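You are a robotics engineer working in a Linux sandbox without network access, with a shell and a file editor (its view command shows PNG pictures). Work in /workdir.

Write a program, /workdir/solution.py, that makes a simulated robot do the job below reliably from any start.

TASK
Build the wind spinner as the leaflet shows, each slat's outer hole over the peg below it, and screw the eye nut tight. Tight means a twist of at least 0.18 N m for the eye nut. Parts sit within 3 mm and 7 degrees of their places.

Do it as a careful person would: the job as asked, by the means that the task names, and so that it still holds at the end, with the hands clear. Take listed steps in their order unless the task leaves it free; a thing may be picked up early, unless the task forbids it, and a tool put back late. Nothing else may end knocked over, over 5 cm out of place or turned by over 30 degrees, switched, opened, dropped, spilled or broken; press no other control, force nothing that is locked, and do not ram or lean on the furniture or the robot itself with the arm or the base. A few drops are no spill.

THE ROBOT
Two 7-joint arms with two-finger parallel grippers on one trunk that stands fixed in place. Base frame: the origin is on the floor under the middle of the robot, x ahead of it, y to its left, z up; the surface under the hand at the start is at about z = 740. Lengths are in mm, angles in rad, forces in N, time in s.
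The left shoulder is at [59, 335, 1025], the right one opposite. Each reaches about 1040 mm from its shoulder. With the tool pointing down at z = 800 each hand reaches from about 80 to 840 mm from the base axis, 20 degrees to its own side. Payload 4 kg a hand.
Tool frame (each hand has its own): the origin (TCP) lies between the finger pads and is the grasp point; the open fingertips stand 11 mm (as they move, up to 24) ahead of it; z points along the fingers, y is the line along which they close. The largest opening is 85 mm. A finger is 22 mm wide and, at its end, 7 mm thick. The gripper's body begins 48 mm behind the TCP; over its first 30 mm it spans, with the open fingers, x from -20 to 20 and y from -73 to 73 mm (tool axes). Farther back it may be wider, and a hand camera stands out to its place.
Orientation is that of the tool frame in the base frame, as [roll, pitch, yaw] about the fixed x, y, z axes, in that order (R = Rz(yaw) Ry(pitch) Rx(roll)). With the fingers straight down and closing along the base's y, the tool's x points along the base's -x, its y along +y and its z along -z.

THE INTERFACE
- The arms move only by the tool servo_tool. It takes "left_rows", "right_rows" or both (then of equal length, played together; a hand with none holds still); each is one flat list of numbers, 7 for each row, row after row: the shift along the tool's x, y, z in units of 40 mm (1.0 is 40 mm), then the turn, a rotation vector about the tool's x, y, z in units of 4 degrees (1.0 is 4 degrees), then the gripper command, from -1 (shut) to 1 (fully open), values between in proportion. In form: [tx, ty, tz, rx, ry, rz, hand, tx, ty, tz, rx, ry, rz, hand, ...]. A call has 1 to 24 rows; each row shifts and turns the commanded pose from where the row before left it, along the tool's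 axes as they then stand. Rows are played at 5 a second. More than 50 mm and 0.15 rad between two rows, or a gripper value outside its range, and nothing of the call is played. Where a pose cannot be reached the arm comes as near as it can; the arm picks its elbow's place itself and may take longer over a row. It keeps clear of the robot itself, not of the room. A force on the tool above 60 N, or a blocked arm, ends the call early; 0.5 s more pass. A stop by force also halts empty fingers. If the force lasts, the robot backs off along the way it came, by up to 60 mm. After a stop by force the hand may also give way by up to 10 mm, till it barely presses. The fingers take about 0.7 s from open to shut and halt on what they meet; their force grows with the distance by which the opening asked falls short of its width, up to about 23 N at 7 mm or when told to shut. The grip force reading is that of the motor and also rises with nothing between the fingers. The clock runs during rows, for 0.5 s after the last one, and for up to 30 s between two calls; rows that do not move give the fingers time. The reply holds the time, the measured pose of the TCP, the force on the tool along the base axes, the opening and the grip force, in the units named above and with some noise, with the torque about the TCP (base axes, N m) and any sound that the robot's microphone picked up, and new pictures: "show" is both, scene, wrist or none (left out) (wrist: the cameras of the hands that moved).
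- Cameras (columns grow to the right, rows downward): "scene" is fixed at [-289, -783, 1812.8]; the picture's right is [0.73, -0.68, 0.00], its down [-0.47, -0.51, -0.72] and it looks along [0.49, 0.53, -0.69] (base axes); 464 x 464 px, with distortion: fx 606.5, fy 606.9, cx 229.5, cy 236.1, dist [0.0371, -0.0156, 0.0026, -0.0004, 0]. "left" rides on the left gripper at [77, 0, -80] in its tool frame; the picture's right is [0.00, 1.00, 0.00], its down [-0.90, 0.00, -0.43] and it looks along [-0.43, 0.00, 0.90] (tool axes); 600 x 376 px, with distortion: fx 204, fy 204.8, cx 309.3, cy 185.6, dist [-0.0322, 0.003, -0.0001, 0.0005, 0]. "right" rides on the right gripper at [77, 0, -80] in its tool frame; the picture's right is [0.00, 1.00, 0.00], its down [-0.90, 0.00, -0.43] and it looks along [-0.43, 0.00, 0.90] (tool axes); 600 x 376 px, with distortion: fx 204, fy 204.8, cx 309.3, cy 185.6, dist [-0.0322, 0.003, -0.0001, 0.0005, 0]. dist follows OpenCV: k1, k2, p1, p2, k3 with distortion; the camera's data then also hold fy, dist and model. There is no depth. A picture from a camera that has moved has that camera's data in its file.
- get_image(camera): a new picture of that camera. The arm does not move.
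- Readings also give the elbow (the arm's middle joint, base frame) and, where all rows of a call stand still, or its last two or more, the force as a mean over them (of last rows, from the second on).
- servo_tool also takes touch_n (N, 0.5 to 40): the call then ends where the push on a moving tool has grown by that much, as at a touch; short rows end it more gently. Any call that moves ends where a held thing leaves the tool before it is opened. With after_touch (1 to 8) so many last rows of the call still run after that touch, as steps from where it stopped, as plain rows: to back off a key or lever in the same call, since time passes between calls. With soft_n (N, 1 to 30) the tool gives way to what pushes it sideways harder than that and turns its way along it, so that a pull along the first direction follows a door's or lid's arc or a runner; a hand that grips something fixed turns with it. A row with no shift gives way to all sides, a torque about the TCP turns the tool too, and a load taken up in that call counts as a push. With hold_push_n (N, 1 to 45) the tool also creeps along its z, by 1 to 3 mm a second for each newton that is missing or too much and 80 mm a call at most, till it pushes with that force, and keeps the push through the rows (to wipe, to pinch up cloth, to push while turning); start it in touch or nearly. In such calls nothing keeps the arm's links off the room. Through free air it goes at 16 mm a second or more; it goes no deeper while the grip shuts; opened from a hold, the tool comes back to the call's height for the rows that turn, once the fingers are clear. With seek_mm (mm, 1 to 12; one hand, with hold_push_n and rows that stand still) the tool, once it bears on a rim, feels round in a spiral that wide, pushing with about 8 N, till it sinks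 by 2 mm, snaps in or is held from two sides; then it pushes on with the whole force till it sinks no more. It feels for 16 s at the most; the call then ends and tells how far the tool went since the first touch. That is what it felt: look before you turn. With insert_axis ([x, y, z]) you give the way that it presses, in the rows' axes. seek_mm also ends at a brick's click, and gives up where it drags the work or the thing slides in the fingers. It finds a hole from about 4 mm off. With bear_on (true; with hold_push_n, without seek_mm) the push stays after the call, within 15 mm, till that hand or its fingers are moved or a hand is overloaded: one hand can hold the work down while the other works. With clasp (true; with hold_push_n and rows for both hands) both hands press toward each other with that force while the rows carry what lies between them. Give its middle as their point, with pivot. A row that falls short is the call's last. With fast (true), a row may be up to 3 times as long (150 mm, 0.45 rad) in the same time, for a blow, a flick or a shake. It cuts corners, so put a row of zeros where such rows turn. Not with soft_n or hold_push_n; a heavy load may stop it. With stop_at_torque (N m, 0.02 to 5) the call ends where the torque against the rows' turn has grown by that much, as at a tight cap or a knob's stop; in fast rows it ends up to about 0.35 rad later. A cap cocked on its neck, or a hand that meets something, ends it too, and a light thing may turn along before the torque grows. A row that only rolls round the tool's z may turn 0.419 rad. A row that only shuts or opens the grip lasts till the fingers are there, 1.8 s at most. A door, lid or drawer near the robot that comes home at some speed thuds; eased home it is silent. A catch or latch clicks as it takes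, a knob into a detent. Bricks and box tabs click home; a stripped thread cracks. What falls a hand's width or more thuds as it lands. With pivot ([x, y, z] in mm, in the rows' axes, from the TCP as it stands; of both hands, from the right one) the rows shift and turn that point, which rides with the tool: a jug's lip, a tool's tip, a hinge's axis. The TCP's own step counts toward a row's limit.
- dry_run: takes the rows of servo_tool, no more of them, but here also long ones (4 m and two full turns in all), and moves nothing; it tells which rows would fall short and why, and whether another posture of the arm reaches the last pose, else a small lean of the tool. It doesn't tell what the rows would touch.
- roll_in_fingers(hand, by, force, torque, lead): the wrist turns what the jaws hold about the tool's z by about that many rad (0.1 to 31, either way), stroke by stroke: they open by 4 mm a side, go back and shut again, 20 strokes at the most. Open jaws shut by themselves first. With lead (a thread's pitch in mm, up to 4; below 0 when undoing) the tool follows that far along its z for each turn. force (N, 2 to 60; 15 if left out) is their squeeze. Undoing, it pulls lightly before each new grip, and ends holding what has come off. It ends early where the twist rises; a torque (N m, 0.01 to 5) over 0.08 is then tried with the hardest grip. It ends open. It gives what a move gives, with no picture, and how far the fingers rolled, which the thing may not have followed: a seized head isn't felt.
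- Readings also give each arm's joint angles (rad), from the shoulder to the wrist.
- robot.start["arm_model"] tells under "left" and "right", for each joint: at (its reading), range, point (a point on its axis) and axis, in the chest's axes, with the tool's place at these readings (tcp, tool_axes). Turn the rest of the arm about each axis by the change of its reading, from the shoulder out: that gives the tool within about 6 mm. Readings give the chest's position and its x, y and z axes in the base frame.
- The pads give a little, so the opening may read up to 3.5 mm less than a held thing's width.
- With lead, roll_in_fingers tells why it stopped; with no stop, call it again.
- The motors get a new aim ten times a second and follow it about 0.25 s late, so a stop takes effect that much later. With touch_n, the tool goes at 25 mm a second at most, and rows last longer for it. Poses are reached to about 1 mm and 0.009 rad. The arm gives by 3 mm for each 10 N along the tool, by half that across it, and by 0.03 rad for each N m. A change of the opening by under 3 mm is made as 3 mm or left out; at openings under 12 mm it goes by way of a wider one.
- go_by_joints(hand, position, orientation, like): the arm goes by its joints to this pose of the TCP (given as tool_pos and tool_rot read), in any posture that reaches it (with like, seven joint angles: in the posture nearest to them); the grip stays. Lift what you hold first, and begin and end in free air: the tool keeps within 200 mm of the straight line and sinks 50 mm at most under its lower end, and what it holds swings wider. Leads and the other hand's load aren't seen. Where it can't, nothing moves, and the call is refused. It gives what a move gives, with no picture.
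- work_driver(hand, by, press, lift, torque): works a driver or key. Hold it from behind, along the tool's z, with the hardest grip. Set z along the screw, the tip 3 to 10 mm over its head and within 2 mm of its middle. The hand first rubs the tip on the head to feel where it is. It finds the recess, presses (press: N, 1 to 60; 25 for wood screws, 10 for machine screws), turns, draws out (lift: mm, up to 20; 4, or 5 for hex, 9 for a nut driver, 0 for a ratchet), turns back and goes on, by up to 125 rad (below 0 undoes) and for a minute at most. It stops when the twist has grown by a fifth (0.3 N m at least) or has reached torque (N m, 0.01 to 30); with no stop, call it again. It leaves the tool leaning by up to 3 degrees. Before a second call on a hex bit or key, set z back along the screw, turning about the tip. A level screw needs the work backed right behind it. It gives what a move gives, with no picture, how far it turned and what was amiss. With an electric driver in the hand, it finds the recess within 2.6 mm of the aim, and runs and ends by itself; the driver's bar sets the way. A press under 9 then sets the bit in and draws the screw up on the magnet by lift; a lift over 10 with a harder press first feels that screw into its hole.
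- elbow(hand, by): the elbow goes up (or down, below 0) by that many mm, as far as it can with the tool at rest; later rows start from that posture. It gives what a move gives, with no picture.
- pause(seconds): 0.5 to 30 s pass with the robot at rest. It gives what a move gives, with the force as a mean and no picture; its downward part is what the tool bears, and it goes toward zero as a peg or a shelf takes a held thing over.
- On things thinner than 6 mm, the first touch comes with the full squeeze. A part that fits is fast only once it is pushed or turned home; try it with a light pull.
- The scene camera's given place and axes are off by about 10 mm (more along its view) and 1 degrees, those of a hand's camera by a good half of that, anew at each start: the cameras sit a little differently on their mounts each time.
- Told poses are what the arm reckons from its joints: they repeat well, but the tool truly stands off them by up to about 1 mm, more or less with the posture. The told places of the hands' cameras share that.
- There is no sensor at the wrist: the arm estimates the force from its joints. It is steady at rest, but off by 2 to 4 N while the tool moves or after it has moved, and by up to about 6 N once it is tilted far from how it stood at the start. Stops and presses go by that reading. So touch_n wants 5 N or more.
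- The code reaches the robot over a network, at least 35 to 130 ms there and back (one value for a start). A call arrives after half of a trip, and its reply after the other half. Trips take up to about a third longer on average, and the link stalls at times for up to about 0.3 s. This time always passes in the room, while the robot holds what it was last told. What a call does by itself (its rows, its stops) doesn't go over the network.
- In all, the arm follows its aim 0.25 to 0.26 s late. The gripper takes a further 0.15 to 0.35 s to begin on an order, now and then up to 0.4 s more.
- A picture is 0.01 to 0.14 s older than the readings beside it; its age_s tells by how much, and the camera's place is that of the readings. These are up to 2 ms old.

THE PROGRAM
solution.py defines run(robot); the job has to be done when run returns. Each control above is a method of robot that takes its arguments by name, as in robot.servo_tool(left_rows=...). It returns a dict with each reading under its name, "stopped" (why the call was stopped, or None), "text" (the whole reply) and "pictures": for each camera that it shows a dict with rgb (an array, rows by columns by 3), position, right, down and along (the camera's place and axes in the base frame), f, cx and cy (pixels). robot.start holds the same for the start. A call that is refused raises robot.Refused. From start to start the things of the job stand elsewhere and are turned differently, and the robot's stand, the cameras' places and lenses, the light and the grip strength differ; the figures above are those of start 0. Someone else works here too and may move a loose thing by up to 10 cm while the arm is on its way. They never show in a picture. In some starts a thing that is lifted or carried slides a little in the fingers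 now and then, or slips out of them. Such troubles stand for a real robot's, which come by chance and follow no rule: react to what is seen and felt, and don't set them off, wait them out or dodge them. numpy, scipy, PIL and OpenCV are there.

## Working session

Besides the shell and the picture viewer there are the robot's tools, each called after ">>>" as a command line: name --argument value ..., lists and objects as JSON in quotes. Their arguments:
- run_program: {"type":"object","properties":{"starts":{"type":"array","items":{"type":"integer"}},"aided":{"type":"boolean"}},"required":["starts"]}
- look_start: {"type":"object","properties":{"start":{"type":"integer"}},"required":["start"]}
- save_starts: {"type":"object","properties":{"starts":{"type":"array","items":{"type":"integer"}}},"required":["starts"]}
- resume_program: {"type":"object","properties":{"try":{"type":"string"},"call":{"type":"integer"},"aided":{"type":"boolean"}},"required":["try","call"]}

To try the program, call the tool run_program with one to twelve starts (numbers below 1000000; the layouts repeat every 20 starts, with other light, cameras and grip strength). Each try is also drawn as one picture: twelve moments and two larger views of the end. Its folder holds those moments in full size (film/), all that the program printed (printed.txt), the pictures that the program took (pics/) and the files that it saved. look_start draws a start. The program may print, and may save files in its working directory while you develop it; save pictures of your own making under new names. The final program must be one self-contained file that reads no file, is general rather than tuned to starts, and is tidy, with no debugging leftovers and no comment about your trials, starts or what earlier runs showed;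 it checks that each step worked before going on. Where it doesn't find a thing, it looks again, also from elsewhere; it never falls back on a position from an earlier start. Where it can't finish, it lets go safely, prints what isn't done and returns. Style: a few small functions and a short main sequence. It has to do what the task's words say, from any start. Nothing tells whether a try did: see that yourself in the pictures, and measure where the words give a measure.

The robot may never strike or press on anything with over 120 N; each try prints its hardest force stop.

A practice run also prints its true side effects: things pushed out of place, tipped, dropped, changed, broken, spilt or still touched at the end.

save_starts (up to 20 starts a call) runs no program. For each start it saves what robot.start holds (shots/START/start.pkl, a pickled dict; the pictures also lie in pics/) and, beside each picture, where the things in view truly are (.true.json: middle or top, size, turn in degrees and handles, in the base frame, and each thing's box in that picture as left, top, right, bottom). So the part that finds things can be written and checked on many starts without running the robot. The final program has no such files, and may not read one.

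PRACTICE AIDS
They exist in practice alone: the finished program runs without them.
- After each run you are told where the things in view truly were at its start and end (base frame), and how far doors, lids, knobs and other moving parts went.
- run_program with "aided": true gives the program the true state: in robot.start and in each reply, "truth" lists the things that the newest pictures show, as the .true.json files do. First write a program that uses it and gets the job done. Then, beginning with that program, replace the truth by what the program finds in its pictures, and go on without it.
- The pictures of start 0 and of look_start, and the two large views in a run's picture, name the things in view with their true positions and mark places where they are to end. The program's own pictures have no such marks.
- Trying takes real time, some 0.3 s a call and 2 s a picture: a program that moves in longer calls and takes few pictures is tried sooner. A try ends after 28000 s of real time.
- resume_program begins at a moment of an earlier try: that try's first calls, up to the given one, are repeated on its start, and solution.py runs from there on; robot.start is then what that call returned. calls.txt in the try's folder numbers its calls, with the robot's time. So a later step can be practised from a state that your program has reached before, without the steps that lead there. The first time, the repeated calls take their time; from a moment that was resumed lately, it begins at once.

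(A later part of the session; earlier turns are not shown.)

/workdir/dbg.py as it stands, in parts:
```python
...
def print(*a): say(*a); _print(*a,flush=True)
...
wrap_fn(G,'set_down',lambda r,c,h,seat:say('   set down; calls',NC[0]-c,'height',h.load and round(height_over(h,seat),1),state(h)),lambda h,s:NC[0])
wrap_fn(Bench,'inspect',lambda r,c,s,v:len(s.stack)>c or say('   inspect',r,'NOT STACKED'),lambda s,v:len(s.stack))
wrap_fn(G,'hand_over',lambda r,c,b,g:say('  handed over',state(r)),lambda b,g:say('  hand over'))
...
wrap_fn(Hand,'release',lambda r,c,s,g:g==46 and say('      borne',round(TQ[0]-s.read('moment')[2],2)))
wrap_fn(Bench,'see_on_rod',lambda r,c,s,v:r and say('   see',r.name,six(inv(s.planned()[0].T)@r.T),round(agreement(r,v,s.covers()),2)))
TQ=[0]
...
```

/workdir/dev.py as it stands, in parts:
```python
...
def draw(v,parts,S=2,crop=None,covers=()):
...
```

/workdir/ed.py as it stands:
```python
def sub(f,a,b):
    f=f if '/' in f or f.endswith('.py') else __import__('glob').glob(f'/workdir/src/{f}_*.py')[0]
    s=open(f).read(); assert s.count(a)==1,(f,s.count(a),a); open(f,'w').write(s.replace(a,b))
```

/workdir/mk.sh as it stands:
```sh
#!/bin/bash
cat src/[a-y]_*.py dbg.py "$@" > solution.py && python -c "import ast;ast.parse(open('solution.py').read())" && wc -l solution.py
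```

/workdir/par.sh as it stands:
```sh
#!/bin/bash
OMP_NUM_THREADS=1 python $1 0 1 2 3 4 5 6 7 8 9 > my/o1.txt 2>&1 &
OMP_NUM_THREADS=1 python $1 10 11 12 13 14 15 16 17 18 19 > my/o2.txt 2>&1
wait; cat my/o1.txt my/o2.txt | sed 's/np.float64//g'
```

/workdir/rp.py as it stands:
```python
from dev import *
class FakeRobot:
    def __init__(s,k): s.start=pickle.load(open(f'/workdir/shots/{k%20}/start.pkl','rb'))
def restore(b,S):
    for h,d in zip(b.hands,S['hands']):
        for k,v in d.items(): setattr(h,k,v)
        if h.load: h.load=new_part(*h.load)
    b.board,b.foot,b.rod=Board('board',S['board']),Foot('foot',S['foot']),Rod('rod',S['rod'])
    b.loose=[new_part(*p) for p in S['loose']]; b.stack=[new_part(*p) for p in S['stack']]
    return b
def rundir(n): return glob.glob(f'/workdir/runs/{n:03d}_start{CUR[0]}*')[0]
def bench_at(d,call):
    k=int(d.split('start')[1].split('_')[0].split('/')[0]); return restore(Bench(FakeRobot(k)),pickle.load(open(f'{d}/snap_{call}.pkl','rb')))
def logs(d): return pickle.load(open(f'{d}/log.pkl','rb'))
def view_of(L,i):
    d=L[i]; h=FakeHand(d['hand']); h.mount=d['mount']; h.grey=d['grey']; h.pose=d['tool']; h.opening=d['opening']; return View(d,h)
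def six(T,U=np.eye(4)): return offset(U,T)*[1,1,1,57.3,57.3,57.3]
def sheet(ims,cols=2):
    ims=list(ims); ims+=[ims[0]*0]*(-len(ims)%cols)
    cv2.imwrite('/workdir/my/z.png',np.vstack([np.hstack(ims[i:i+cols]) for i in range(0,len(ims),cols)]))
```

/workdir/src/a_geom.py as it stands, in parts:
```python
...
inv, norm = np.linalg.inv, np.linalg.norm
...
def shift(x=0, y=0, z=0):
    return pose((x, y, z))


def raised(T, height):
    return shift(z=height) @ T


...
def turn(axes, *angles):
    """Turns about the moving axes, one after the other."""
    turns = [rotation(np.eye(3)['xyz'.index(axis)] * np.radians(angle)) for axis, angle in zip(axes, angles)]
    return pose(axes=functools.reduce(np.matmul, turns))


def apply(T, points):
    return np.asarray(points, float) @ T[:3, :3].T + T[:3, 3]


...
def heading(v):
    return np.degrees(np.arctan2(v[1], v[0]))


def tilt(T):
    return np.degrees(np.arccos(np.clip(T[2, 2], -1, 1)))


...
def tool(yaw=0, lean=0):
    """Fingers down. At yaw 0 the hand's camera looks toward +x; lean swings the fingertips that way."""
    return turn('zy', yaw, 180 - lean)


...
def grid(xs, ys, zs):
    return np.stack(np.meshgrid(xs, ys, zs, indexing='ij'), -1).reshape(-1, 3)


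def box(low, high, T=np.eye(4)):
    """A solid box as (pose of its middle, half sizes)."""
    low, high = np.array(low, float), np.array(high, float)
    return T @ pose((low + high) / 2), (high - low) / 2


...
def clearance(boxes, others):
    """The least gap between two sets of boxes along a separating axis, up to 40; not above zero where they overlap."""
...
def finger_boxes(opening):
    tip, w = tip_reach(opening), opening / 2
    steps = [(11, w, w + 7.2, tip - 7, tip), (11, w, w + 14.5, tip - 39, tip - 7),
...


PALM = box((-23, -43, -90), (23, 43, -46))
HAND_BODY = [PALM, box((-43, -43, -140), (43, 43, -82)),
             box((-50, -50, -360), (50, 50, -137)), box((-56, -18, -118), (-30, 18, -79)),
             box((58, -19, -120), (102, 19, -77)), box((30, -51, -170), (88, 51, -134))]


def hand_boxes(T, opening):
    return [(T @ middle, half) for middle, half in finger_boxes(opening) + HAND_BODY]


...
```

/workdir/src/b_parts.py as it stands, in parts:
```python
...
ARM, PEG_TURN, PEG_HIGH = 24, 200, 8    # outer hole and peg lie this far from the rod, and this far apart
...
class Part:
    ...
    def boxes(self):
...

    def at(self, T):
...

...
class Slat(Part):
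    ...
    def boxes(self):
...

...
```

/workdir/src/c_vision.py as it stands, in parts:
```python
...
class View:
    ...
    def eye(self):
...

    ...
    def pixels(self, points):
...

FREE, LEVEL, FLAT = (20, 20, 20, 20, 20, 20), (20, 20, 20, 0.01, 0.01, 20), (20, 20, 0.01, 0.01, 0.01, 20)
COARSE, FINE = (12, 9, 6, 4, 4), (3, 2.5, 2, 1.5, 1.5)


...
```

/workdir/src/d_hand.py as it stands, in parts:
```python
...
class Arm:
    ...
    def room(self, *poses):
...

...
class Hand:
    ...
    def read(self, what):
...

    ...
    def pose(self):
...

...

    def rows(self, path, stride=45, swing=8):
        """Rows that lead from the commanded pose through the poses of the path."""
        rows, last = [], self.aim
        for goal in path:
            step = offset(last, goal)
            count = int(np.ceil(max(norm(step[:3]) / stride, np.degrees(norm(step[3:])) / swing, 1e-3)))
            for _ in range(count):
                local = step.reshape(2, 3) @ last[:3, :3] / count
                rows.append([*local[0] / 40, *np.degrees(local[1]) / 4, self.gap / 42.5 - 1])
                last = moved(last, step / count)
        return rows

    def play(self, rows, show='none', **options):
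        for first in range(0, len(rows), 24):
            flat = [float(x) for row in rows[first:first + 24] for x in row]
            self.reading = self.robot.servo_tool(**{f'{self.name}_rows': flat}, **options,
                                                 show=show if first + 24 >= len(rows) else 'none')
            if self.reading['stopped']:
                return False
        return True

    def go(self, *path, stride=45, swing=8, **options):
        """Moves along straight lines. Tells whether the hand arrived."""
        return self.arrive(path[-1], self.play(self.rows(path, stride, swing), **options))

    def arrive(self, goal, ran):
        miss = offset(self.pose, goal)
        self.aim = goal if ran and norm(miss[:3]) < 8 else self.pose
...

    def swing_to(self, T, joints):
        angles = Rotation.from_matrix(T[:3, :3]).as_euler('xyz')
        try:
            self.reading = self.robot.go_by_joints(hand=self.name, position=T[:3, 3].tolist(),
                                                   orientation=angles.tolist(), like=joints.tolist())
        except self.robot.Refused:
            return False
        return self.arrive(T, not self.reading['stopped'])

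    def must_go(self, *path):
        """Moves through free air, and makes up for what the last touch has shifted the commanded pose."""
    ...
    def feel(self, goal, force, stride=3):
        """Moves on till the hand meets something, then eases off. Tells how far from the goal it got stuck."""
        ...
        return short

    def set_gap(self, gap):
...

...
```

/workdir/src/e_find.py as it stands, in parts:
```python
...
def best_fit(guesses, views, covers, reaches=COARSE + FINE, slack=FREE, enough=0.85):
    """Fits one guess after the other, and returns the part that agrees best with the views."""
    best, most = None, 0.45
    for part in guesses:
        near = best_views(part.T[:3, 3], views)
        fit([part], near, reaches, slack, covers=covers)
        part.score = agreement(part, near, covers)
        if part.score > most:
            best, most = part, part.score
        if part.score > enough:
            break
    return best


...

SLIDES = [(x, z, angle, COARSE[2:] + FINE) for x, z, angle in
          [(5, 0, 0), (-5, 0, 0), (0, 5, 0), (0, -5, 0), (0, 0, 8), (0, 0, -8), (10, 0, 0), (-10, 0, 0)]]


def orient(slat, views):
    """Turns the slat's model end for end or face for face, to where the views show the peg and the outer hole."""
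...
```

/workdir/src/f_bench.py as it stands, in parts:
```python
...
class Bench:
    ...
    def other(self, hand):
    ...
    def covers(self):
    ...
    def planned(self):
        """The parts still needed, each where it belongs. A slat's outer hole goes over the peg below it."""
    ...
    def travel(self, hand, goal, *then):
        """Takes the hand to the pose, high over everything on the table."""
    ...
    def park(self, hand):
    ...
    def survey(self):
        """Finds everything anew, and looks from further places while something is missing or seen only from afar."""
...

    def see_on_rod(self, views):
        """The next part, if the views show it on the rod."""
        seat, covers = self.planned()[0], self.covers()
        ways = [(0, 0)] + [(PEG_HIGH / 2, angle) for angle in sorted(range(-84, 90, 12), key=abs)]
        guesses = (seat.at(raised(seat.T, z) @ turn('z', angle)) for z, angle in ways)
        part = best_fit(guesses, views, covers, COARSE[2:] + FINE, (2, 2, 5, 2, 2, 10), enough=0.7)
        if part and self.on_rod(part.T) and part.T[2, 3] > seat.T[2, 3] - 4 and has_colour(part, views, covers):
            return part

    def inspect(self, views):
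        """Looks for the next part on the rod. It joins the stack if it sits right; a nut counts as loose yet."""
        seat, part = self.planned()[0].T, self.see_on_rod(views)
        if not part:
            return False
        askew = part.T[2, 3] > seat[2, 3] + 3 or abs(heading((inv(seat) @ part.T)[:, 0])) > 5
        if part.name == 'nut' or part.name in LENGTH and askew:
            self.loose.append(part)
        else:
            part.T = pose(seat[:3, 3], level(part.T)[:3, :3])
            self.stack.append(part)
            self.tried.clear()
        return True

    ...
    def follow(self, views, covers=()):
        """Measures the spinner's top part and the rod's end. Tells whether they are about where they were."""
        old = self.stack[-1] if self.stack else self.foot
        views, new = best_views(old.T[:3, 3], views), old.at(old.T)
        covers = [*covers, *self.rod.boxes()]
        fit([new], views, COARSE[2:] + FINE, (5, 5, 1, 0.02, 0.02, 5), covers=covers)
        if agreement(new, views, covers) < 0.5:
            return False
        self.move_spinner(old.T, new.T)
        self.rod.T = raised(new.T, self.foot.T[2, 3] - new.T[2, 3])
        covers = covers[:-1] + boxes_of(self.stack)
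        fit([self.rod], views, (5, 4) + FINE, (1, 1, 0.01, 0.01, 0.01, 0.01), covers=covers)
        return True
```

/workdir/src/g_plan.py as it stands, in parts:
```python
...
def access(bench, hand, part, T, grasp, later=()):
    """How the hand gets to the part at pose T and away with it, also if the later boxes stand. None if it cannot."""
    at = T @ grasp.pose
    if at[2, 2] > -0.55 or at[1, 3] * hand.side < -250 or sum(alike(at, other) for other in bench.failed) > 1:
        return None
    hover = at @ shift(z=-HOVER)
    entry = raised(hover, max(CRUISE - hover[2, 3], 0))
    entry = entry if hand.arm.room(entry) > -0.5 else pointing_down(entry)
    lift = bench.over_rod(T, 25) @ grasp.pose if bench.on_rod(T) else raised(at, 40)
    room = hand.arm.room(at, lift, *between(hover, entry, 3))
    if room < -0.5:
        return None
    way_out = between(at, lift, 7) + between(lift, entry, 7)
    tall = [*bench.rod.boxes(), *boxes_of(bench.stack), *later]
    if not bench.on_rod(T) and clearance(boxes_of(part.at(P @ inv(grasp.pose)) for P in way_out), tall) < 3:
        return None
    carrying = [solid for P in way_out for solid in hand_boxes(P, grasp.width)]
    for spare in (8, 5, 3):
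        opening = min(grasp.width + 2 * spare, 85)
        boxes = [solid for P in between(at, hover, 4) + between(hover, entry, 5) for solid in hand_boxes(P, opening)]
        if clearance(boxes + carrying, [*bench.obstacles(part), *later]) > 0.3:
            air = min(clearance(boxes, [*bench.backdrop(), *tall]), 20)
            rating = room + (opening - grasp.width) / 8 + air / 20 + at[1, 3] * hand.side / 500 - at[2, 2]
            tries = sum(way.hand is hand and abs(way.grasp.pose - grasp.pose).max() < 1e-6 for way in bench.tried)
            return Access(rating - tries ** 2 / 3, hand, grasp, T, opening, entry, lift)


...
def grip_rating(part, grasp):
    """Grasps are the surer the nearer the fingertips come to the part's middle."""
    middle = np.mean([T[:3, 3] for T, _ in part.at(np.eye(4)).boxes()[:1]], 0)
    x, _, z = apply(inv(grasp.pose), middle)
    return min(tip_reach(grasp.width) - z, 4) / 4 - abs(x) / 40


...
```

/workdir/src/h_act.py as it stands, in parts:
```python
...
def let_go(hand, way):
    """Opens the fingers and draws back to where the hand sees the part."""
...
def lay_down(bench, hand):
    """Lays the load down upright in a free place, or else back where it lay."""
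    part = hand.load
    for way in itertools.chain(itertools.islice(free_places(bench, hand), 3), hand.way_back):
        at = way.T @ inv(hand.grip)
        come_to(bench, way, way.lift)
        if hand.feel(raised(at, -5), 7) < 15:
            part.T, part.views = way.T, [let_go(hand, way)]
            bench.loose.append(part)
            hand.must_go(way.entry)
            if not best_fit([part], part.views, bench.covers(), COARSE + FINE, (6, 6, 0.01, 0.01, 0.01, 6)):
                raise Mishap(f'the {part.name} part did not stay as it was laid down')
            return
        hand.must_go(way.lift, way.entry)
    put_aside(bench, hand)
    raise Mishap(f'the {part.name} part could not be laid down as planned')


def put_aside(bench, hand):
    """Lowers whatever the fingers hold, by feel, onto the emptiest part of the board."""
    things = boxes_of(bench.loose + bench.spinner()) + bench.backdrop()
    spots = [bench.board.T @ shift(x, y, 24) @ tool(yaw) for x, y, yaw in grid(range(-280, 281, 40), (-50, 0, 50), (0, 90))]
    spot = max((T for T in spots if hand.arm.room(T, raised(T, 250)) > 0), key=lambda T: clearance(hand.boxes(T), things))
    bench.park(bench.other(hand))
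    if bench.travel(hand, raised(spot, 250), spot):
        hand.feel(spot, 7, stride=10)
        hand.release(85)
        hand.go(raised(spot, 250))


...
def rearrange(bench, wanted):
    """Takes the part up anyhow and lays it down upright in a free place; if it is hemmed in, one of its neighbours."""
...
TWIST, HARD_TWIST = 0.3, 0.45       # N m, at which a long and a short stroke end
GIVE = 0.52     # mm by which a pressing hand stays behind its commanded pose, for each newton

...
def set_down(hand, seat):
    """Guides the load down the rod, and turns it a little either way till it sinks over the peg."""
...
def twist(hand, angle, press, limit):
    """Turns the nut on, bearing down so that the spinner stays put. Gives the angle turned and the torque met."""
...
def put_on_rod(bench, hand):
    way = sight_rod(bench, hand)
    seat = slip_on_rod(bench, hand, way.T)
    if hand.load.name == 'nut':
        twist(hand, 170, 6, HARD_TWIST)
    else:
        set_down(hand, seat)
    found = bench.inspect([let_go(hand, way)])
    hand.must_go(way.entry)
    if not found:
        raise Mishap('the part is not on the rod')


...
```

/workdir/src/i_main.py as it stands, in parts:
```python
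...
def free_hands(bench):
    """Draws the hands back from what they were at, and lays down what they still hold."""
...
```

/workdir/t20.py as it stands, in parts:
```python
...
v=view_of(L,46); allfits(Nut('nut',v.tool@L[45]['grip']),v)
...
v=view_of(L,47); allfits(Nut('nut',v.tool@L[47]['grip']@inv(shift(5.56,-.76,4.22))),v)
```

View /workdir/my/z.png

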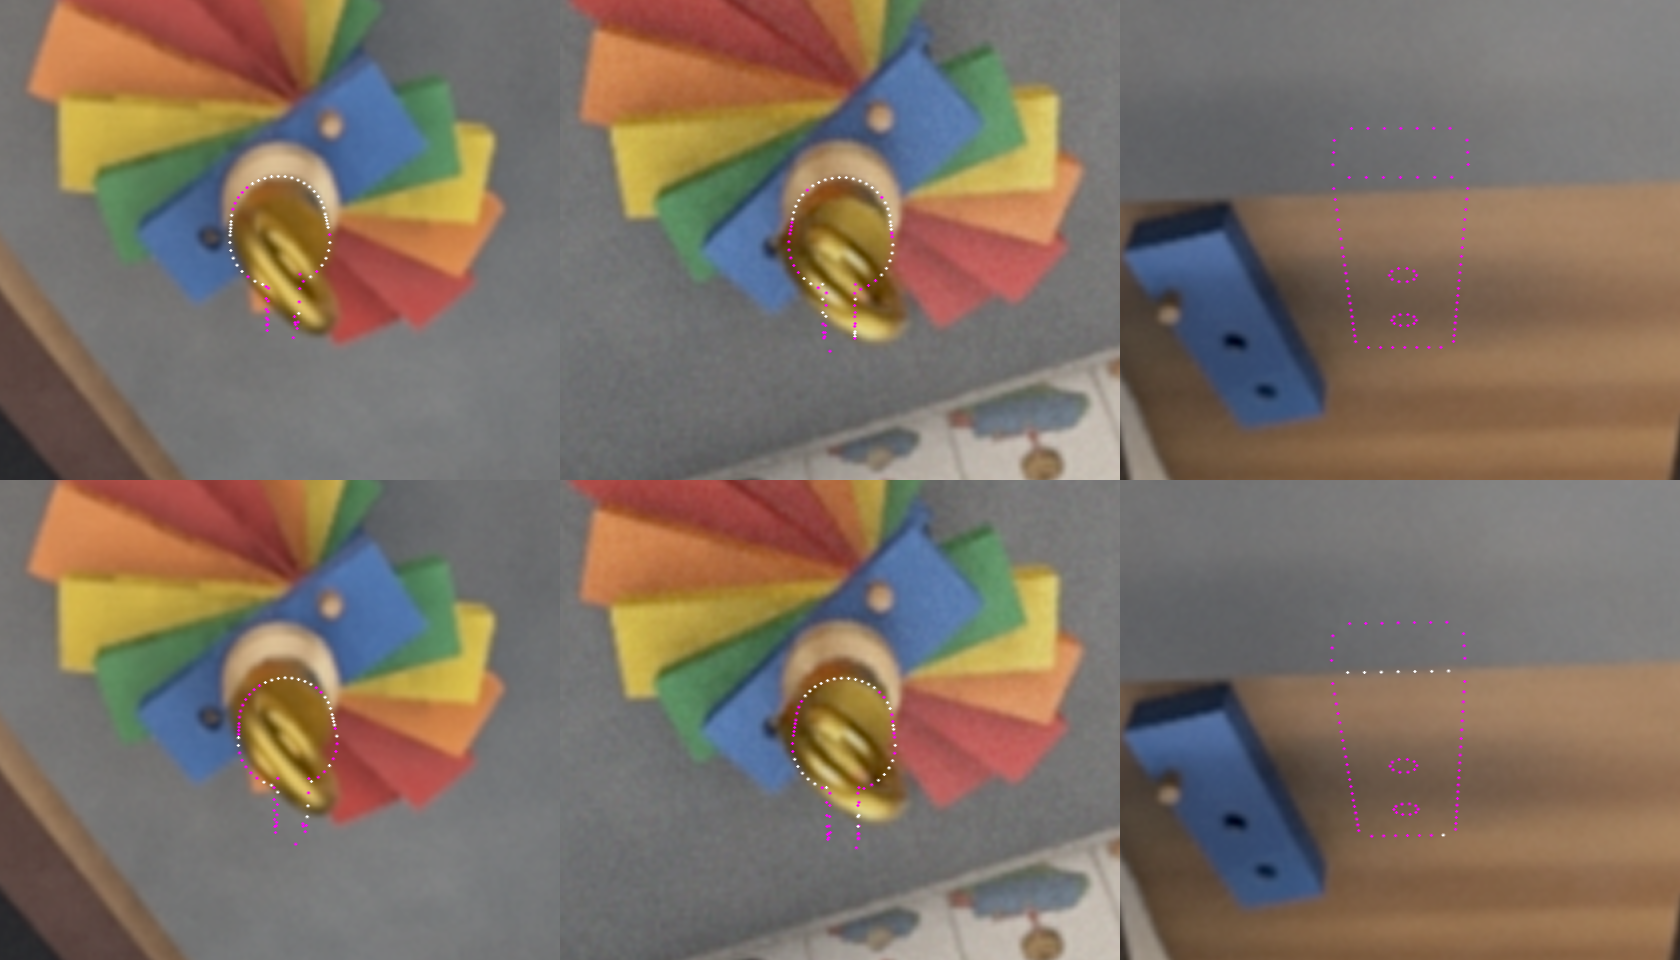

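```bash
cd /workdir; python - <<'E'
from ed import sub
sub('f',"""        part = best_fit(guesses, views, covers, COARSE[2:] + FINE, (2, 2, 5, 2, 2, 10), enough=0.7)
""","""        enough = 1 if seat.name == 'nut' else 0.7       # the nut's round body fits at any heading
        part = best_fit(guesses, views, covers, COARSE[2:] + FINE, (2, 2, 5, 2, 2, 10), enough)
""")
E
cat > t29.py <<'E'
from rp import *
ims=[]
for d in sorted(glob.glob('runs/034_start*')):
    say=open(d+'/say.txt').read().split('\n')
    j=next(j for j,l in enumerate(say) if 'see nut' in l); call=int(say[j][1:].split()[0])
    snap=min(int(l[1:].split()[0]) for l in say[j:] if '== step' in l)
    L=logs(d); b=bench_at(d,snap); old=b.loose[-1]
    i=max(i for i,l in enumerate(L) if l['call']<=call); v=view_of(L,i); v2=view_of(L,i+1)
    p=b.see_on_rod([v]); cov=b.covers()
    q=best_fit([p.at(p.T)],[v2],cov,COARSE[2:]+FINE,(4,4,.5,.5,.5,4))
    print(d,six(inv(old.T)@p.T),round(p.score,2),six(inv(b.planned()[0].T)@p.T)[:3],q and (six(inv(p.T)@q.T),round(q.score,2)))
    c=v.pixels(p.T[None,:3,3])[0].astype(int); cr=(c[0]-40,max(c[1]-30,0),c[0]+40,max(c[1]-30,0)+80)
    ims+=[draw(v,[p],4,cr,cov)]
sheet(ims,5)
E
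python t29.py
cat > x_exp.py <<'E'
def build(bench):
    bench.survey()
    tilted=[p for p in bench.loose if p.name=='green' and tilt(p.T)>25]
    if tilted:
        for _ in range(2):
            try: rearrange(bench,tilted[0]); return
            except Mishap as m:
                print(m); free_hands(bench); bench.survey()
                tilted=[max((p for p in bench.loose if p.name=='green'),key=lambda p:p.T[1,3])]
        return
    h=bench.hands[0]; T=pose(bench.rod.T[:3,3])@shift(z=160)
    bench.park(bench.other(h)); h.gap=85
    bench.travel(h,raised(T,90)@tool(30)); h.set_gap(30); h.go(T@tool(30)); h.set_gap(0)
    h.go(T@tool(100)); h.set_gap(30); h.go(raised(h.aim,90))
E
./mk.sh x_exp.py
```

```text
runs/034_start44 [ 0.05  0.22  0.67  0.93  0.66 41.08] 0.9 [ 0.19 -1.    4.23] (array([ 0.09,  0.26, -0.09, -0.21,  0.02, -0.93]), 0.9)
runs/034_start48 [  0.15  -0.09   0.55   1.55   1.9  -31.73] 0.92 [-2.46  0.72  2.13] (array([ 2.48,  1.51,  0.07, -0.33,  0.03,  1.56]), 0.77)
runs/034_start49 [ -0.01  -0.04   0.22   0.47  -2.84 -86.2 ] 0.85 [1.04 0.71 5.08] None
runs/034_start51 [ 0.26  0.01  0.61 -0.01  0.08 -0.01] 0.88 [-0.25 -0.47  6.16] (array([-0.93,  0.94, -0.08, -0.13, -0.05,  0.65]), 0.93)
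runs/034_start54 [ 0.07  0.32  0.93  2.1  -0.15 48.81] 0.9 [ 0.85 -0.18  5.34] (array([-0.45,  0.71, -0.1 , -0.13,  0.06, -3.54]), 0.8)
runs/034_start55 [ 0.35  0.25  1.27 -0.35  1.74 40.3 ] 0.93 [ 0.03 -1.23  3.47] (array([ 1.23, -0.05,  0.07,  0.12,  0.09,  0.08]), 0.84)
runs/034_start63 [  0.25  -0.12   0.63   0.11  -1.6  -39.21] 0.93 [-1.21  0.48  2.91] (array([ 2.13,  1.25,  0.02,  0.05, -0.08, -2.35]), 0.81)
runs/034_start72 [-0.27  0.06 -0.69  0.75 -0.09 -3.31] 0.85 [-0.38 -0.53  5.67] (array([-0.17,  0.18,  0.03,  0.08, -0.03,  1.71]), 0.84)
runs/034_start73 [-0.87 -0.62  3.09 -1.58 -0.66 39.76] 0.91 [-0.39  0.8   5.4 ] (array([ 0.37, -0.22, -0.07,  0.22, -0.01, -1.18]), 0.9)
runs/034_start79 [  0.36  -0.13   1.14   1.59   0.48 -31.64] 0.85 [-0.2   1.89  8.19] (array([-0.4 ,  0.13, -0.2 , -0.18,  0.1 ,  0.63]), 0.75)
1718 solution.py
```

View /workdir/my/z.png

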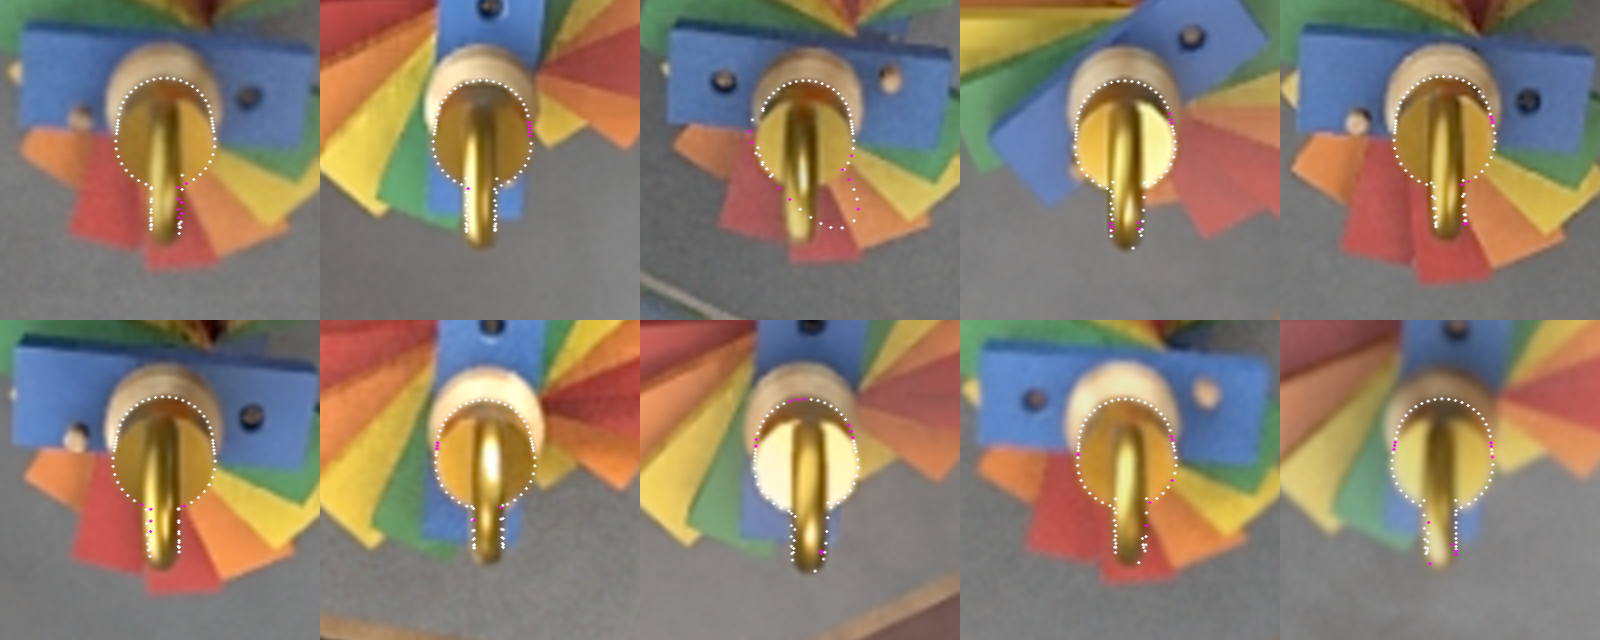

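>>> run_program --starts '[39,20]'

```text
start 39: the program ran to its end; ended at 346 s after 90 calls; force stops 0; side effects: none; picture: runs/035_start39/film.png
truly, at the start (base frame, mm): spinner rod middle [377.0, 93.0, 845.0], turned 46.0 degrees; blue slat middle [544.0, 329.0, 765.0], turned -173.0 degrees; green slat middle [297.0, -225.0, 765.0], turned -62.0 degrees; yellow slat middle [375.0, 420.0, 765.0], turned 91.0 degrees; orange slat middle [496.0, -200.0, 765.0], turned -90.0 degrees; red slat middle [443.0, 398.0, 765.0], turned 84.0 degrees; red slat middle [376.0, -190.0, 765.0], turned -90.0 degrees; orange slat middle [316.0, 340.0, 765.0], turned -90.0 degrees; yellow slat middle [568.0, -220.0, 765.0], turned -95.0 degrees; green slat middle [616.0, 424.0, 756.0], turned 93.0 degrees; blue slat middle [436.0, -170.0, 765.0], turned -90.0 degrees; pine bead middle [556.0, 270.0, 764.0], turned -90.0 degrees; eye nut middle [452.0, -61.0, 764.0], turned 162.0 degrees; grey work board middle [436.0, 70.0, 747.0], turned -90.0 degrees; wind spinner leaflet middle [698.0, 70.0, 873.0], turned -90.0 degrees
truly, at the end (base frame, mm): spinner rod middle [377.0, 93.0, 845.0], turned 46.0 degrees; blue slat middle [544.0, 329.0, 765.0], turned -173.0 degrees; green slat middle [297.0, -225.0, 765.0], turned -63.0 degrees; yellow slat middle [375.0, 420.0, 765.0], turned 91.0 degrees; orange slat middle [496.0, -200.0, 765.0], turned -90.0 degrees; red slat middle [443.0, 398.0, 765.0], turned 84.0 degrees; red slat middle [376.0, -190.0, 765.0], turned -90.0 degrees; orange slat middle [316.0, 340.0, 765.0], turned -90.0 degrees; yellow slat middle [568.0, -220.0, 765.0], turned -95.0 degrees; green slat middle [436.0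, 232.0, 765.0], turned 0.0 degrees; blue slat middle [436.0, -170.0, 765.0], turned -90.0 degrees; pine bead middle [556.0, 270.0, 764.0], turned -90.0 degrees; eye nut middle [452.0, -61.0, 764.0], turned 162.0 degrees
The wind spinner is built and its eye nut is tight.

start 20: the program ran to its end; ended at 135 s after 39 calls; force stops 0; side effects: none; picture: runs/035_start20/film.png
truly, at the start (base frame, mm): spinner rod middle [387.0, -35.0, 845.0], turned 86.0 degrees; blue slat middle [309.0, 307.0, 765.0], turned 113.0 degrees; green slat middle [266.0, -340.0, 765.0], turned 90.0 degrees; yellow slat middle [326.0, 170.0, 765.0], turned -90.0 degrees; orange slat middle [449.0, -449.0, 765.0], turned -10.0 degrees; red slat middle [386.0, 180.0, 765.0], turned 90.0 degrees; red slat middle [326.0, -340.0, 765.0], turned -90.0 degrees; orange slat middle [270.0, 174.0, 765.0], turned 81.0 degrees; yellow slat middle [506.0, -330.0, 765.0], turned 90.0 degrees; green slat middle [493.0, 251.0, 765.0], turned -48.0 degrees; blue slat middle [386.0, -320.0, 765.0], turned -90.0 degrees; pine bead middle [506.0, 120.0, 764.0], turned -90.0 degrees; eye nut middle [300.0, 26.0, 764.0], turned 140.0 degrees; wind spinner leaflet middle [648.0, -80.0, 873.0], turned -90.0 degrees; grey work board middle [386.0, -80.0, 747.0], turned -90.0 degrees
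truly, at the end (base frame, mm): spinner rod middle [388.0, -35.0, 845.0], turned 98.0 degrees; blue slat middle [309.0, 307.0, 765.0], turned 113.0 degrees; green slat middle [266.0, -340.0, 765.0], turned 90.0 degrees; yellow slat middle [326.0, 170.0, 765.0], turned -90.0 degrees; orange slat middle [449.0, -449.0, 765.0], turned -10.0 degrees; red slat middle [386.0, 180.0, 765.0], turned 90.0 degrees; red slat middle [326.0, -340.0, 765.0], turned -90.0 degrees; orange slat middle [270.0, 174.0, 765.0], turned 81.0 degrees; yellow slat middle [506.0, -330.0, 765.0], turned 90.0 degrees; green slat middle [493.0, 251.0, 765.0], turned -48.0 degrees; blue slat middle [386.0, -320.0, 765.0], turned -90.0 degrees; pine bead middle [506.0, 120.0, 764.0], turned -90.0 degrees; eye nut middle [300.0, 26.0, 764.0], turned 140.0 degrees
The wind spinner is built and its eye nut is tight.
```

```bash
cd /workdir; cut -c1-200 runs/035_start39/say.txt | grep -v REFUSED | tail -14; python - <<'E'
from ed import sub
sub('f','''    def see_on_rod(self, views):
        """The next part, if the views show it on the rod."""
        seat, covers = self.planned()[0], self.covers()
        ways = [(0, 0)] + [(PEG_HIGH / 2, angle) for angle in sorted(range(-84, 90, 12), key=abs)]
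        guesses = (seat.at(raised(seat.T, z) @ turn('z', angle)) for z, angle in ways)
''','''    def see_on_rod(self, views, poses):
        """The next part, if the views show it on the rod: near one of the poses or, with none, at any heading."""
        seat, covers = self.planned()[0], self.covers()
        ways = [(0, 0)] + [(PEG_HIGH / 2, angle) for angle in sorted(range(-84, 90, 12), key=abs)]
        guesses = map(seat.at, poses or [raised(seat.T, z) @ turn('z', angle) for z, angle in ways])
''')
sub('f','''    def inspect(self, views):''','''    def inspect(self, views, *poses):''')
sub('f','''self.see_on_rod(views)''','''self.see_on_rod(views, poses)''')
sub('h','''        twist(hand, 170, 6, HARD_TWIST)
    else:
        set_down(hand, seat)
    found = bench.inspect([let_go(hand, way)])
''','''        turned, _ = twist(hand, 170, 6, HARD_TWIST)
        expected = raised(way.T, THREAD - 1) @ turn('z', -turned)
    else:
        set_down(hand, seat)
        expected = way.T
    found = bench.inspect([let_go(hand, way)], expected)
''')
sub('h',"GIVE = 0.52 ","THREAD = 6      # mm by which the nut goes down from where it first takes\nGIVE = 0.52 ")
sub('dbg.py',"lambda r,c,s,v:len(s.stack)>c or say('   inspect',r,'NOT STACKED'),lambda s,v:len(s.stack))","lambda r,c,s,v,*a:len(s.stack)>c or say('   inspect',r,'NOT STACKED'),lambda s,v,*a:len(s.stack))")
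sub('dbg.py',"lambda r,c,s,v:r and say('   see'","lambda r,c,s,v,*a:r and say('   see'")
sub('x_exp.py',"    h.go(T@tool(100)); h.set_gap(30)","    h.go(raised(T,4)@tool(30)); U=shift(0,70,0)@T@tool(100); h.go(raised(U,4),stride=10,swing=3); h.feel(raised(U,-2),7); h.set_gap(30)")
E
./mk.sh x_exp.py
```

```text
[64 248s r200]    inspect False NOT STACKED
[64 248s r222] survey 12 of 12 foot [377.53  93.33 754.48] h-134.3 t0.0 ['green [611.31 424.18 745.9 ] h-86.8 t32.2', 'nut [445.59 -79.9  768.38] h161.0 t104.1']
[64 248s r222]   examine green [611.31 424.18 745.9 ] h-86.8 t32.2
[69 303s r253]   examined green [611.36 424.08 745.83] h-86.7 t32.3
[69 303s r253]   pick green [611.36 424.08 745.83] h-86.7 t32.3 left lean 25 w6 op22 r5.2
[78 317s r263]   picked True hover fix [-0.08  0.01  0.08  0.21  0.03 -0.03] l p[628.9 447.6 989.9] F[-1.   1.   0.9] M[-0.27 -0.13  0.07] op6.1 gf34.2 
[79 318s r265]    look 30 inhand [-0.55 -0.29  1.01 -0.03  0.58 -0.21] ag 0.97
[79 318s r265]   lay down
[89 337s r285]   laid green [436.63 232.14 754.48] h179.5 t0.0
[89 337s r285] The wind spinner is built and its eye nut is tight.
1721 solution.py
```

>>> run_program --starts '[20]'

```text
start 20: the program ran to its end; ended at 127 s after 42 calls; force stops 0; side effects: none; picture: runs/036_start20/film.png
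truly, at the start (base frame, mm): spinner rod middle [387.0, -35.0, 845.0], turned 86.0 degrees; blue slat middle [309.0, 307.0, 765.0], turned 113.0 degrees; green slat middle [266.0, -340.0, 765.0], turned 90.0 degrees; yellow slat middle [326.0, 170.0, 765.0], turned -90.0 degrees; orange slat middle [449.0, -449.0, 765.0], turned -10.0 degrees; red slat middle [386.0, 180.0, 765.0], turned 90.0 degrees; red slat middle [326.0, -340.0, 765.0], turned -90.0 degrees; orange slat middle [270.0, 174.0, 765.0], turned 81.0 degrees; yellow slat middle [506.0, -330.0, 765.0], turned 90.0 degrees; green slat middle [493.0, 251.0, 765.0], turned -48.0 degrees; blue slat middle [386.0, -320.0, 765.0], turned -90.0 degrees; pine bead middle [506.0, 120.0, 764.0], turned -90.0 degrees; eye nut middle [300.0, 26.0, 764.0], turned 140.0 degrees; wind spinner leaflet middle [648.0, -80.0, 873.0], turned -90.0 degrees; grey work board middle [386.0, -80.0, 747.0], turned -90.0 degrees
truly, at the end (base frame, mm): spinner rod middle [388.0, 34.0, 845.0], turned 156.0 degrees; blue slat middle [309.0, 307.0, 765.0], turned 113.0 degrees; green slat middle [266.0, -340.0, 765.0], turned 90.0 degrees; yellow slat middle [326.0, 170.0, 765.0], turned -90.0 degrees; orange slat middle [449.0, -449.0, 765.0], turned -10.0 degrees; red slat middle [386.0, 180.0, 765.0], turned 90.0 degrees; red slat middle [326.0, -340.0, 765.0], turned -90.0 degrees; orange slat middle [270.0, 174.0, 765.0], turned 81.0 degrees; yellow slat middle [506.0, -330.0, 765.0], turned 90.0 degrees; green slat middle [493.0, 251.0, 765.0], turned -48.0 degrees; blue slat middle [386.0, -320.0, 765.0], turned -90.0 degrees; pine bead middle [506.0, 120.0, 764.0], turned -90.0 degrees; eye nut middle [300.0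, 26.0, 764.0], turned 140.0 degrees
The wind spinner is built and its eye nut is tight.
```

```bash
cd /workdir; python - <<'E'
from ed import sub
sub('a','''HAND_BODY = [PALM, box((-43, -43, -140), (43, 43, -82)),
             box((-50, -50, -360), (50, 50, -137)), box((-56, -18, -118), (-30, 18, -79)),
             box((58, -19, -120), (102, 19, -77)), box((30, -51, -170), (88, 51, -134))]
''','''WRIST = [box((-43, -43, -140), (43, 43, -82)), box((-50, -50, -360), (50, 50, -137))]
FITTINGS = [box((-56, -18, -118), (-30, 18, -79)), box((58, -19, -120), (102, 19, -77)),
            box((30, -51, -170), (88, 51, -134))]       # what stands out from the wrist, such as the camera
''')
sub('a',"for middle, half in finger_boxes(opening) + HAND_BODY]","for middle, half in [*finger_boxes(opening), PALM, *WRIST, *FITTINGS]]")
sub('d','''    def play(self, rows, show='none', **options):
        for first in range(0, len(rows), 24):
            flat = [float(x) for row in rows[first:first + 24] for x in row]
            self.reading = self.robot.servo_tool(**{f'{self.name}_rows': flat}, **options,
                                                 show=show if first + 24 >= len(rows) else 'none')
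            if self.reading['stopped']:
                return False
        return True

    def go(self, *path, stride=45, swing=8, **options):
        """Moves along straight lines. Tells whether the hand arrived."""
        return self.arrive(path[-1], self.play(self.rows(path, stride, swing), **options))

    def arrive(self, goal, ran):
''','''    def order(self, control, **arguments):
        """Tells whether the robot carried the call through."""
        try:
            self.reading = control(**arguments)
        except self.robot.Refused:
            return False
        return not self.reading['stopped']

    def go(self, *path, stride=45, swing=8, show='none', **options):
        """Moves along straight lines. Tells whether the hand arrived."""
        rows = self.rows(path, stride, swing)
        calls = ({f'{self.name}_rows': np.ravel(rows[k:k + 24]).tolist()} for k in range(0, len(rows), 24))
        ran = all(self.order(self.robot.servo_tool, **call, show=show, **options) for call in calls)
        return self.arrive(path[-1], ran)

    def swing_to(self, T, joints):
        angles = Rotation.from_matrix(T[:3, :3]).as_euler('xyz')
        return self.arrive(T, self.order(self.robot.go_by_joints, hand=self.name, position=T[:3, 3].tolist(),
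                                         orientation=angles.tolist(), like=joints.tolist()))

    def arrive(self, goal, ran):
        """Notes where a move has ended, and checks that the load is still there."""
''')
sub('d','''    def swing_to(self, T, joints):
        angles = Rotation.from_matrix(T[:3, :3]).as_euler('xyz')
        try:
            self.reading = self.robot.go_by_joints(hand=self.name, position=T[:3, 3].tolist(),
                                                   orientation=angles.tolist(), like=joints.tolist())
        except self.robot.Refused:
            return False
        return self.arrive(T, not self.reading['stopped'])

''','')
sub('d',"def rows(self, path, stride=45, swing=8):","def rows(self, path, stride, swing):")
sub('h','''    spots = [bench.board.T @ shift(x, y, 24) @ tool(yaw) for x, y, yaw in grid(range(-280, 281, 40), (-50, 0, 50), (0, 90))]
    spot = max((T for T in spots if hand.arm.room(T, raised(T, 250)) > 0), key=lambda T: clearance(hand.boxes(T), things))
''','''    spots = [bench.board.T @ shift(x, y, 24) @ tool(yaw)
             for x, y, yaw in grid(range(-280, 281, 40), (-50, 0, 50), (0, 90))]
    spots = [T for T in spots if hand.arm.room(T, raised(T, 250)) > 0]
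    spot = max(spots, key=lambda T: clearance(hand.boxes(T), things))
''')
sub('e','''SLIDES = [(x, z, angle, COARSE[2:] + FINE) for x, z, angle in
          [(5, 0, 0), (-5, 0, 0), (0, 5, 0), (0, -5, 0), (0, 0, 8), (0, 0, -8), (10, 0, 0), (-10, 0, 0)]]


''','')
sub('e','''    best, most = None, 0.4
    for x, z, angle, reaches in [(0, 0, 0, FINE), (0, 0, 0, COARSE + FINE), *SLIDES]:
''','''    slides = [(5, 0, 0), (-5, 0, 0), (0, 5, 0), (0, -5, 0), (0, 0, 8), (0, 0, -8), (10, 0, 0), (-10, 0, 0)]
    best, most = None, 0.4
    for x, z, angle, reaches in [(0, 0, 0, FINE), (0, 0, 0, WIDE), *((*slide, NEAR) for slide in slides)]:
''')
import re,glob
for f in glob.glob('src/*.py'):
    s=open(f).read()
    s=s.replace('COARSE[2:] + FINE','NEAR').replace('COARSE + FINE','WIDE').replace('(5, 4) + FINE','(5, 4, *FINE)')
    open(f,'w').write(s)
sub('c',"COARSE, FINE = (12, 9, 6, 4, 4), (3, 2.5, 2, 1.5, 1.5)\n","""
# how many pixels far a fit looks for edges, round after round
FINE = (3, 2.5, 2, 1.5, 1.5)
NEAR = (6, 4, 4, *FINE)
WIDE = (12, 9, *NEAR)
""")
sub('c',"FREE, LEVEL, FLAT =","# slack for a part that may lie anyhow, level at any height, or flat on a known surface\nFREE, LEVEL, FLAT =")
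sub('g','''    middle = np.mean([T[:3, 3] for T, _ in part.at(np.eye(4)).boxes()[:1]], 0)
    x, _, z = apply(inv(grasp.pose), middle)
''','''    middle, _ = part.at(inv(grasp.pose)).boxes()[0]
    x, _, z = middle[:3, 3]
''')
sub('g','''    """How the hand gets to the part at pose T and away with it, also if the later boxes stand. None if it cannot."""
''','''    """How the hand gets to the part at pose T and away with it, also if the later boxes stand. None if it cannot.

    The rating counts room for the arm and the fingers, an upright hand on its own side, and earlier failures.
    """
''')
E
grep -n COARSE src/*.py; awk 'length>120{print FILENAME":"FNR": "length}' src/*.py; python -m pyflakes --version; ./mk.sh; ./par.sh t28.py | cut -c1-150 | grep -c '!!!\|wall\|tight\|UNREACH'
```

```text
1713 solution.py
0
python3.13: No module named pyflakes
```

>>> run_program --starts '[60,62,65,70,57,58,61,66,67,96]'

```text
start 60: the program ran to its end; ended at 1243 s after 494 calls; force stops 0; side effects: none; picture: runs/037_start60/film.png
truly, at the start (base frame, mm): spinner rod middle [387.0, -35.0, 845.0], turned 86.0 degrees; blue slat middle [309.0, 307.0, 765.0], turned 113.0 degrees; green slat middle [266.0, -340.0, 765.0], turned 90.0 degrees; yellow slat middle [326.0, 170.0, 765.0], turned -90.0 degrees; orange slat middle [449.0, -449.0, 765.0], turned -10.0 degrees; red slat middle [386.0, 180.0, 765.0], turned 90.0 degrees; red slat middle [326.0, -340.0, 765.0], turned -90.0 degrees; orange slat middle [270.0, 174.0, 765.0], turned 81.0 degrees; yellow slat middle [506.0, -330.0, 765.0], turned 90.0 degrees; green slat middle [493.0, 251.0, 765.0], turned -48.0 degrees; blue slat middle [386.0, -320.0, 765.0], turned -90.0 degrees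; pine bead middle [506.0, 120.0, 764.0], turned -90.0 degrees; eye nut middle [300.0, 26.0, 764.0], turned 140.0 degrees; wind spinner leaflet middle [648.0, -80.0, 873.0], turned -90.0 degrees; grey work board middle [386.0, -80.0, 747.0], turned -90.0 degrees
truly, at the end (base frame, mm): spinner rod middle [388.0, -44.0, 845.0], turned 66.0 degrees; blue slat middle [388.0, -45.0, 904.0], turned 66.0 degrees; green slat middle [388.0, -45.0, 891.0], turned -134.0 degrees; yellow slat middle [388.0, -45.0, 813.0], turned 107.0 degrees; orange slat middle [388.0, -45.0, 865.0], turned -173.0 degrees; red slat middle [388.0, -44.0, 839.0], turned 146.0 degrees; red slat middle [388.0, -45.0, 852.0], turned -14.0 degrees; orange slat middle [388.0, -44.0, 826.0], turned -53.0 degrees; yellow slat middle [388.0, -45.0, 878.0], turned 27.0 degrees; green slat middle [388.0, -45.0, 800.0], turned -94.0 degrees; blue slat middle [388.0, -45.0, 787.0], turned 66.0 degrees; pine bead middle [388.0, -44.0, 916.0], turned -6.0 degrees; eye nut middle [388.0, -44.0, 947.0], turned -84.0 degrees
The wind spinner is built and its eye nut is tight.

start 62: the simulator could not run this start; take another

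start 65: the simulator could not run this start; take another

start 70: the simulator could not run this start; take another

start 57: the simulator could not run this start; take another

start 58: the simulator could not run this start; take another

start 61: the program ran to its end; ended at 1398 s after 589 calls; force stops 0; side effects: none; picture: runs/037_start61/film.png
truly, at the start (base frame, mm): spinner rod middle [425.0, -56.0, 845.0], turned 163.0 degrees; blue slat middle [576.0, 386.0, 750.0], turned 176.0 degrees; green slat middle [307.0, -261.0, 765.0], turned -82.0 degrees; yellow slat middle [376.0, 220.0, 765.0], turned -90.0 degrees; orange slat middle [501.0, -369.0, 765.0], turned 85.0 degrees; red slat middle [436.0, 230.0, 765.0], turned 90.0 degrees; red slat middle [376.0, -290.0, 765.0], turned -90.0 degrees; orange slat middle [294.0, 214.0, 765.0], turned 103.0 degrees; yellow slat middle [556.0, -280.0, 765.0], turned 90.0 degrees; green slat middle [495.0, 327.0, 765.0], turned 110.0 degrees; blue slat middle [436.0, -270.0, 765.0], turned -90.0 degrees; pine bead middle [556.0, 170.0, 764.0], turned -90.0 degrees; eye nut middle [313.0, 28.0, 764.0], turned 18.0 degrees; wind spinner leaflet middle [698.0, -30.0, 873.0], turned -90.0 degrees; grey work board middle [436.0, -30.0, 747.0], turned -90.0 degrees
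truly, at the end (base frame, mm): spinner rod middle [425.0, -54.0, 845.0], turned 167.0 degrees; blue slat middle [425.0, -54.0, 904.0], turned 167.0 degrees; green slat middle [425.0, -54.0, 800.0], turned 6.0 degrees; yellow slat middle [425.0, -54.0, 878.0], turned 128.0 degrees; orange slat middle [425.0, -54.0, 865.0], turned -72.0 degrees; red slat middle [425.0, -54.0, 852.0], turned 88.0 degrees; red slat middle [425.0, -54.0, 839.0], turned -113.0 degrees; orange slat middle [425.0, -54.0, 826.0], turned 47.0 degrees; yellow slat middle [425.0, -55.0, 813.0], turned -154.0 degrees; green slat middle [425.0, -54.0, 891.0], turned -33.0 degrees; blue slat middle [425.0, -54.0, 787.0], turned 166.0 degrees; pine bead middle [425.0, -54.0, 916.0], turned 99.0 degrees; eye nut middle [425.0, -54.0, 947.0], turned -72.0 degrees
Trying again: the green part is not where it was.
The wind spinner is built and its eye nut is tight.

start 66: the simulator could not run this start; take another

start 67: the simulator could not run this start; take another

start 96: the simulator could not run this start; take another
```

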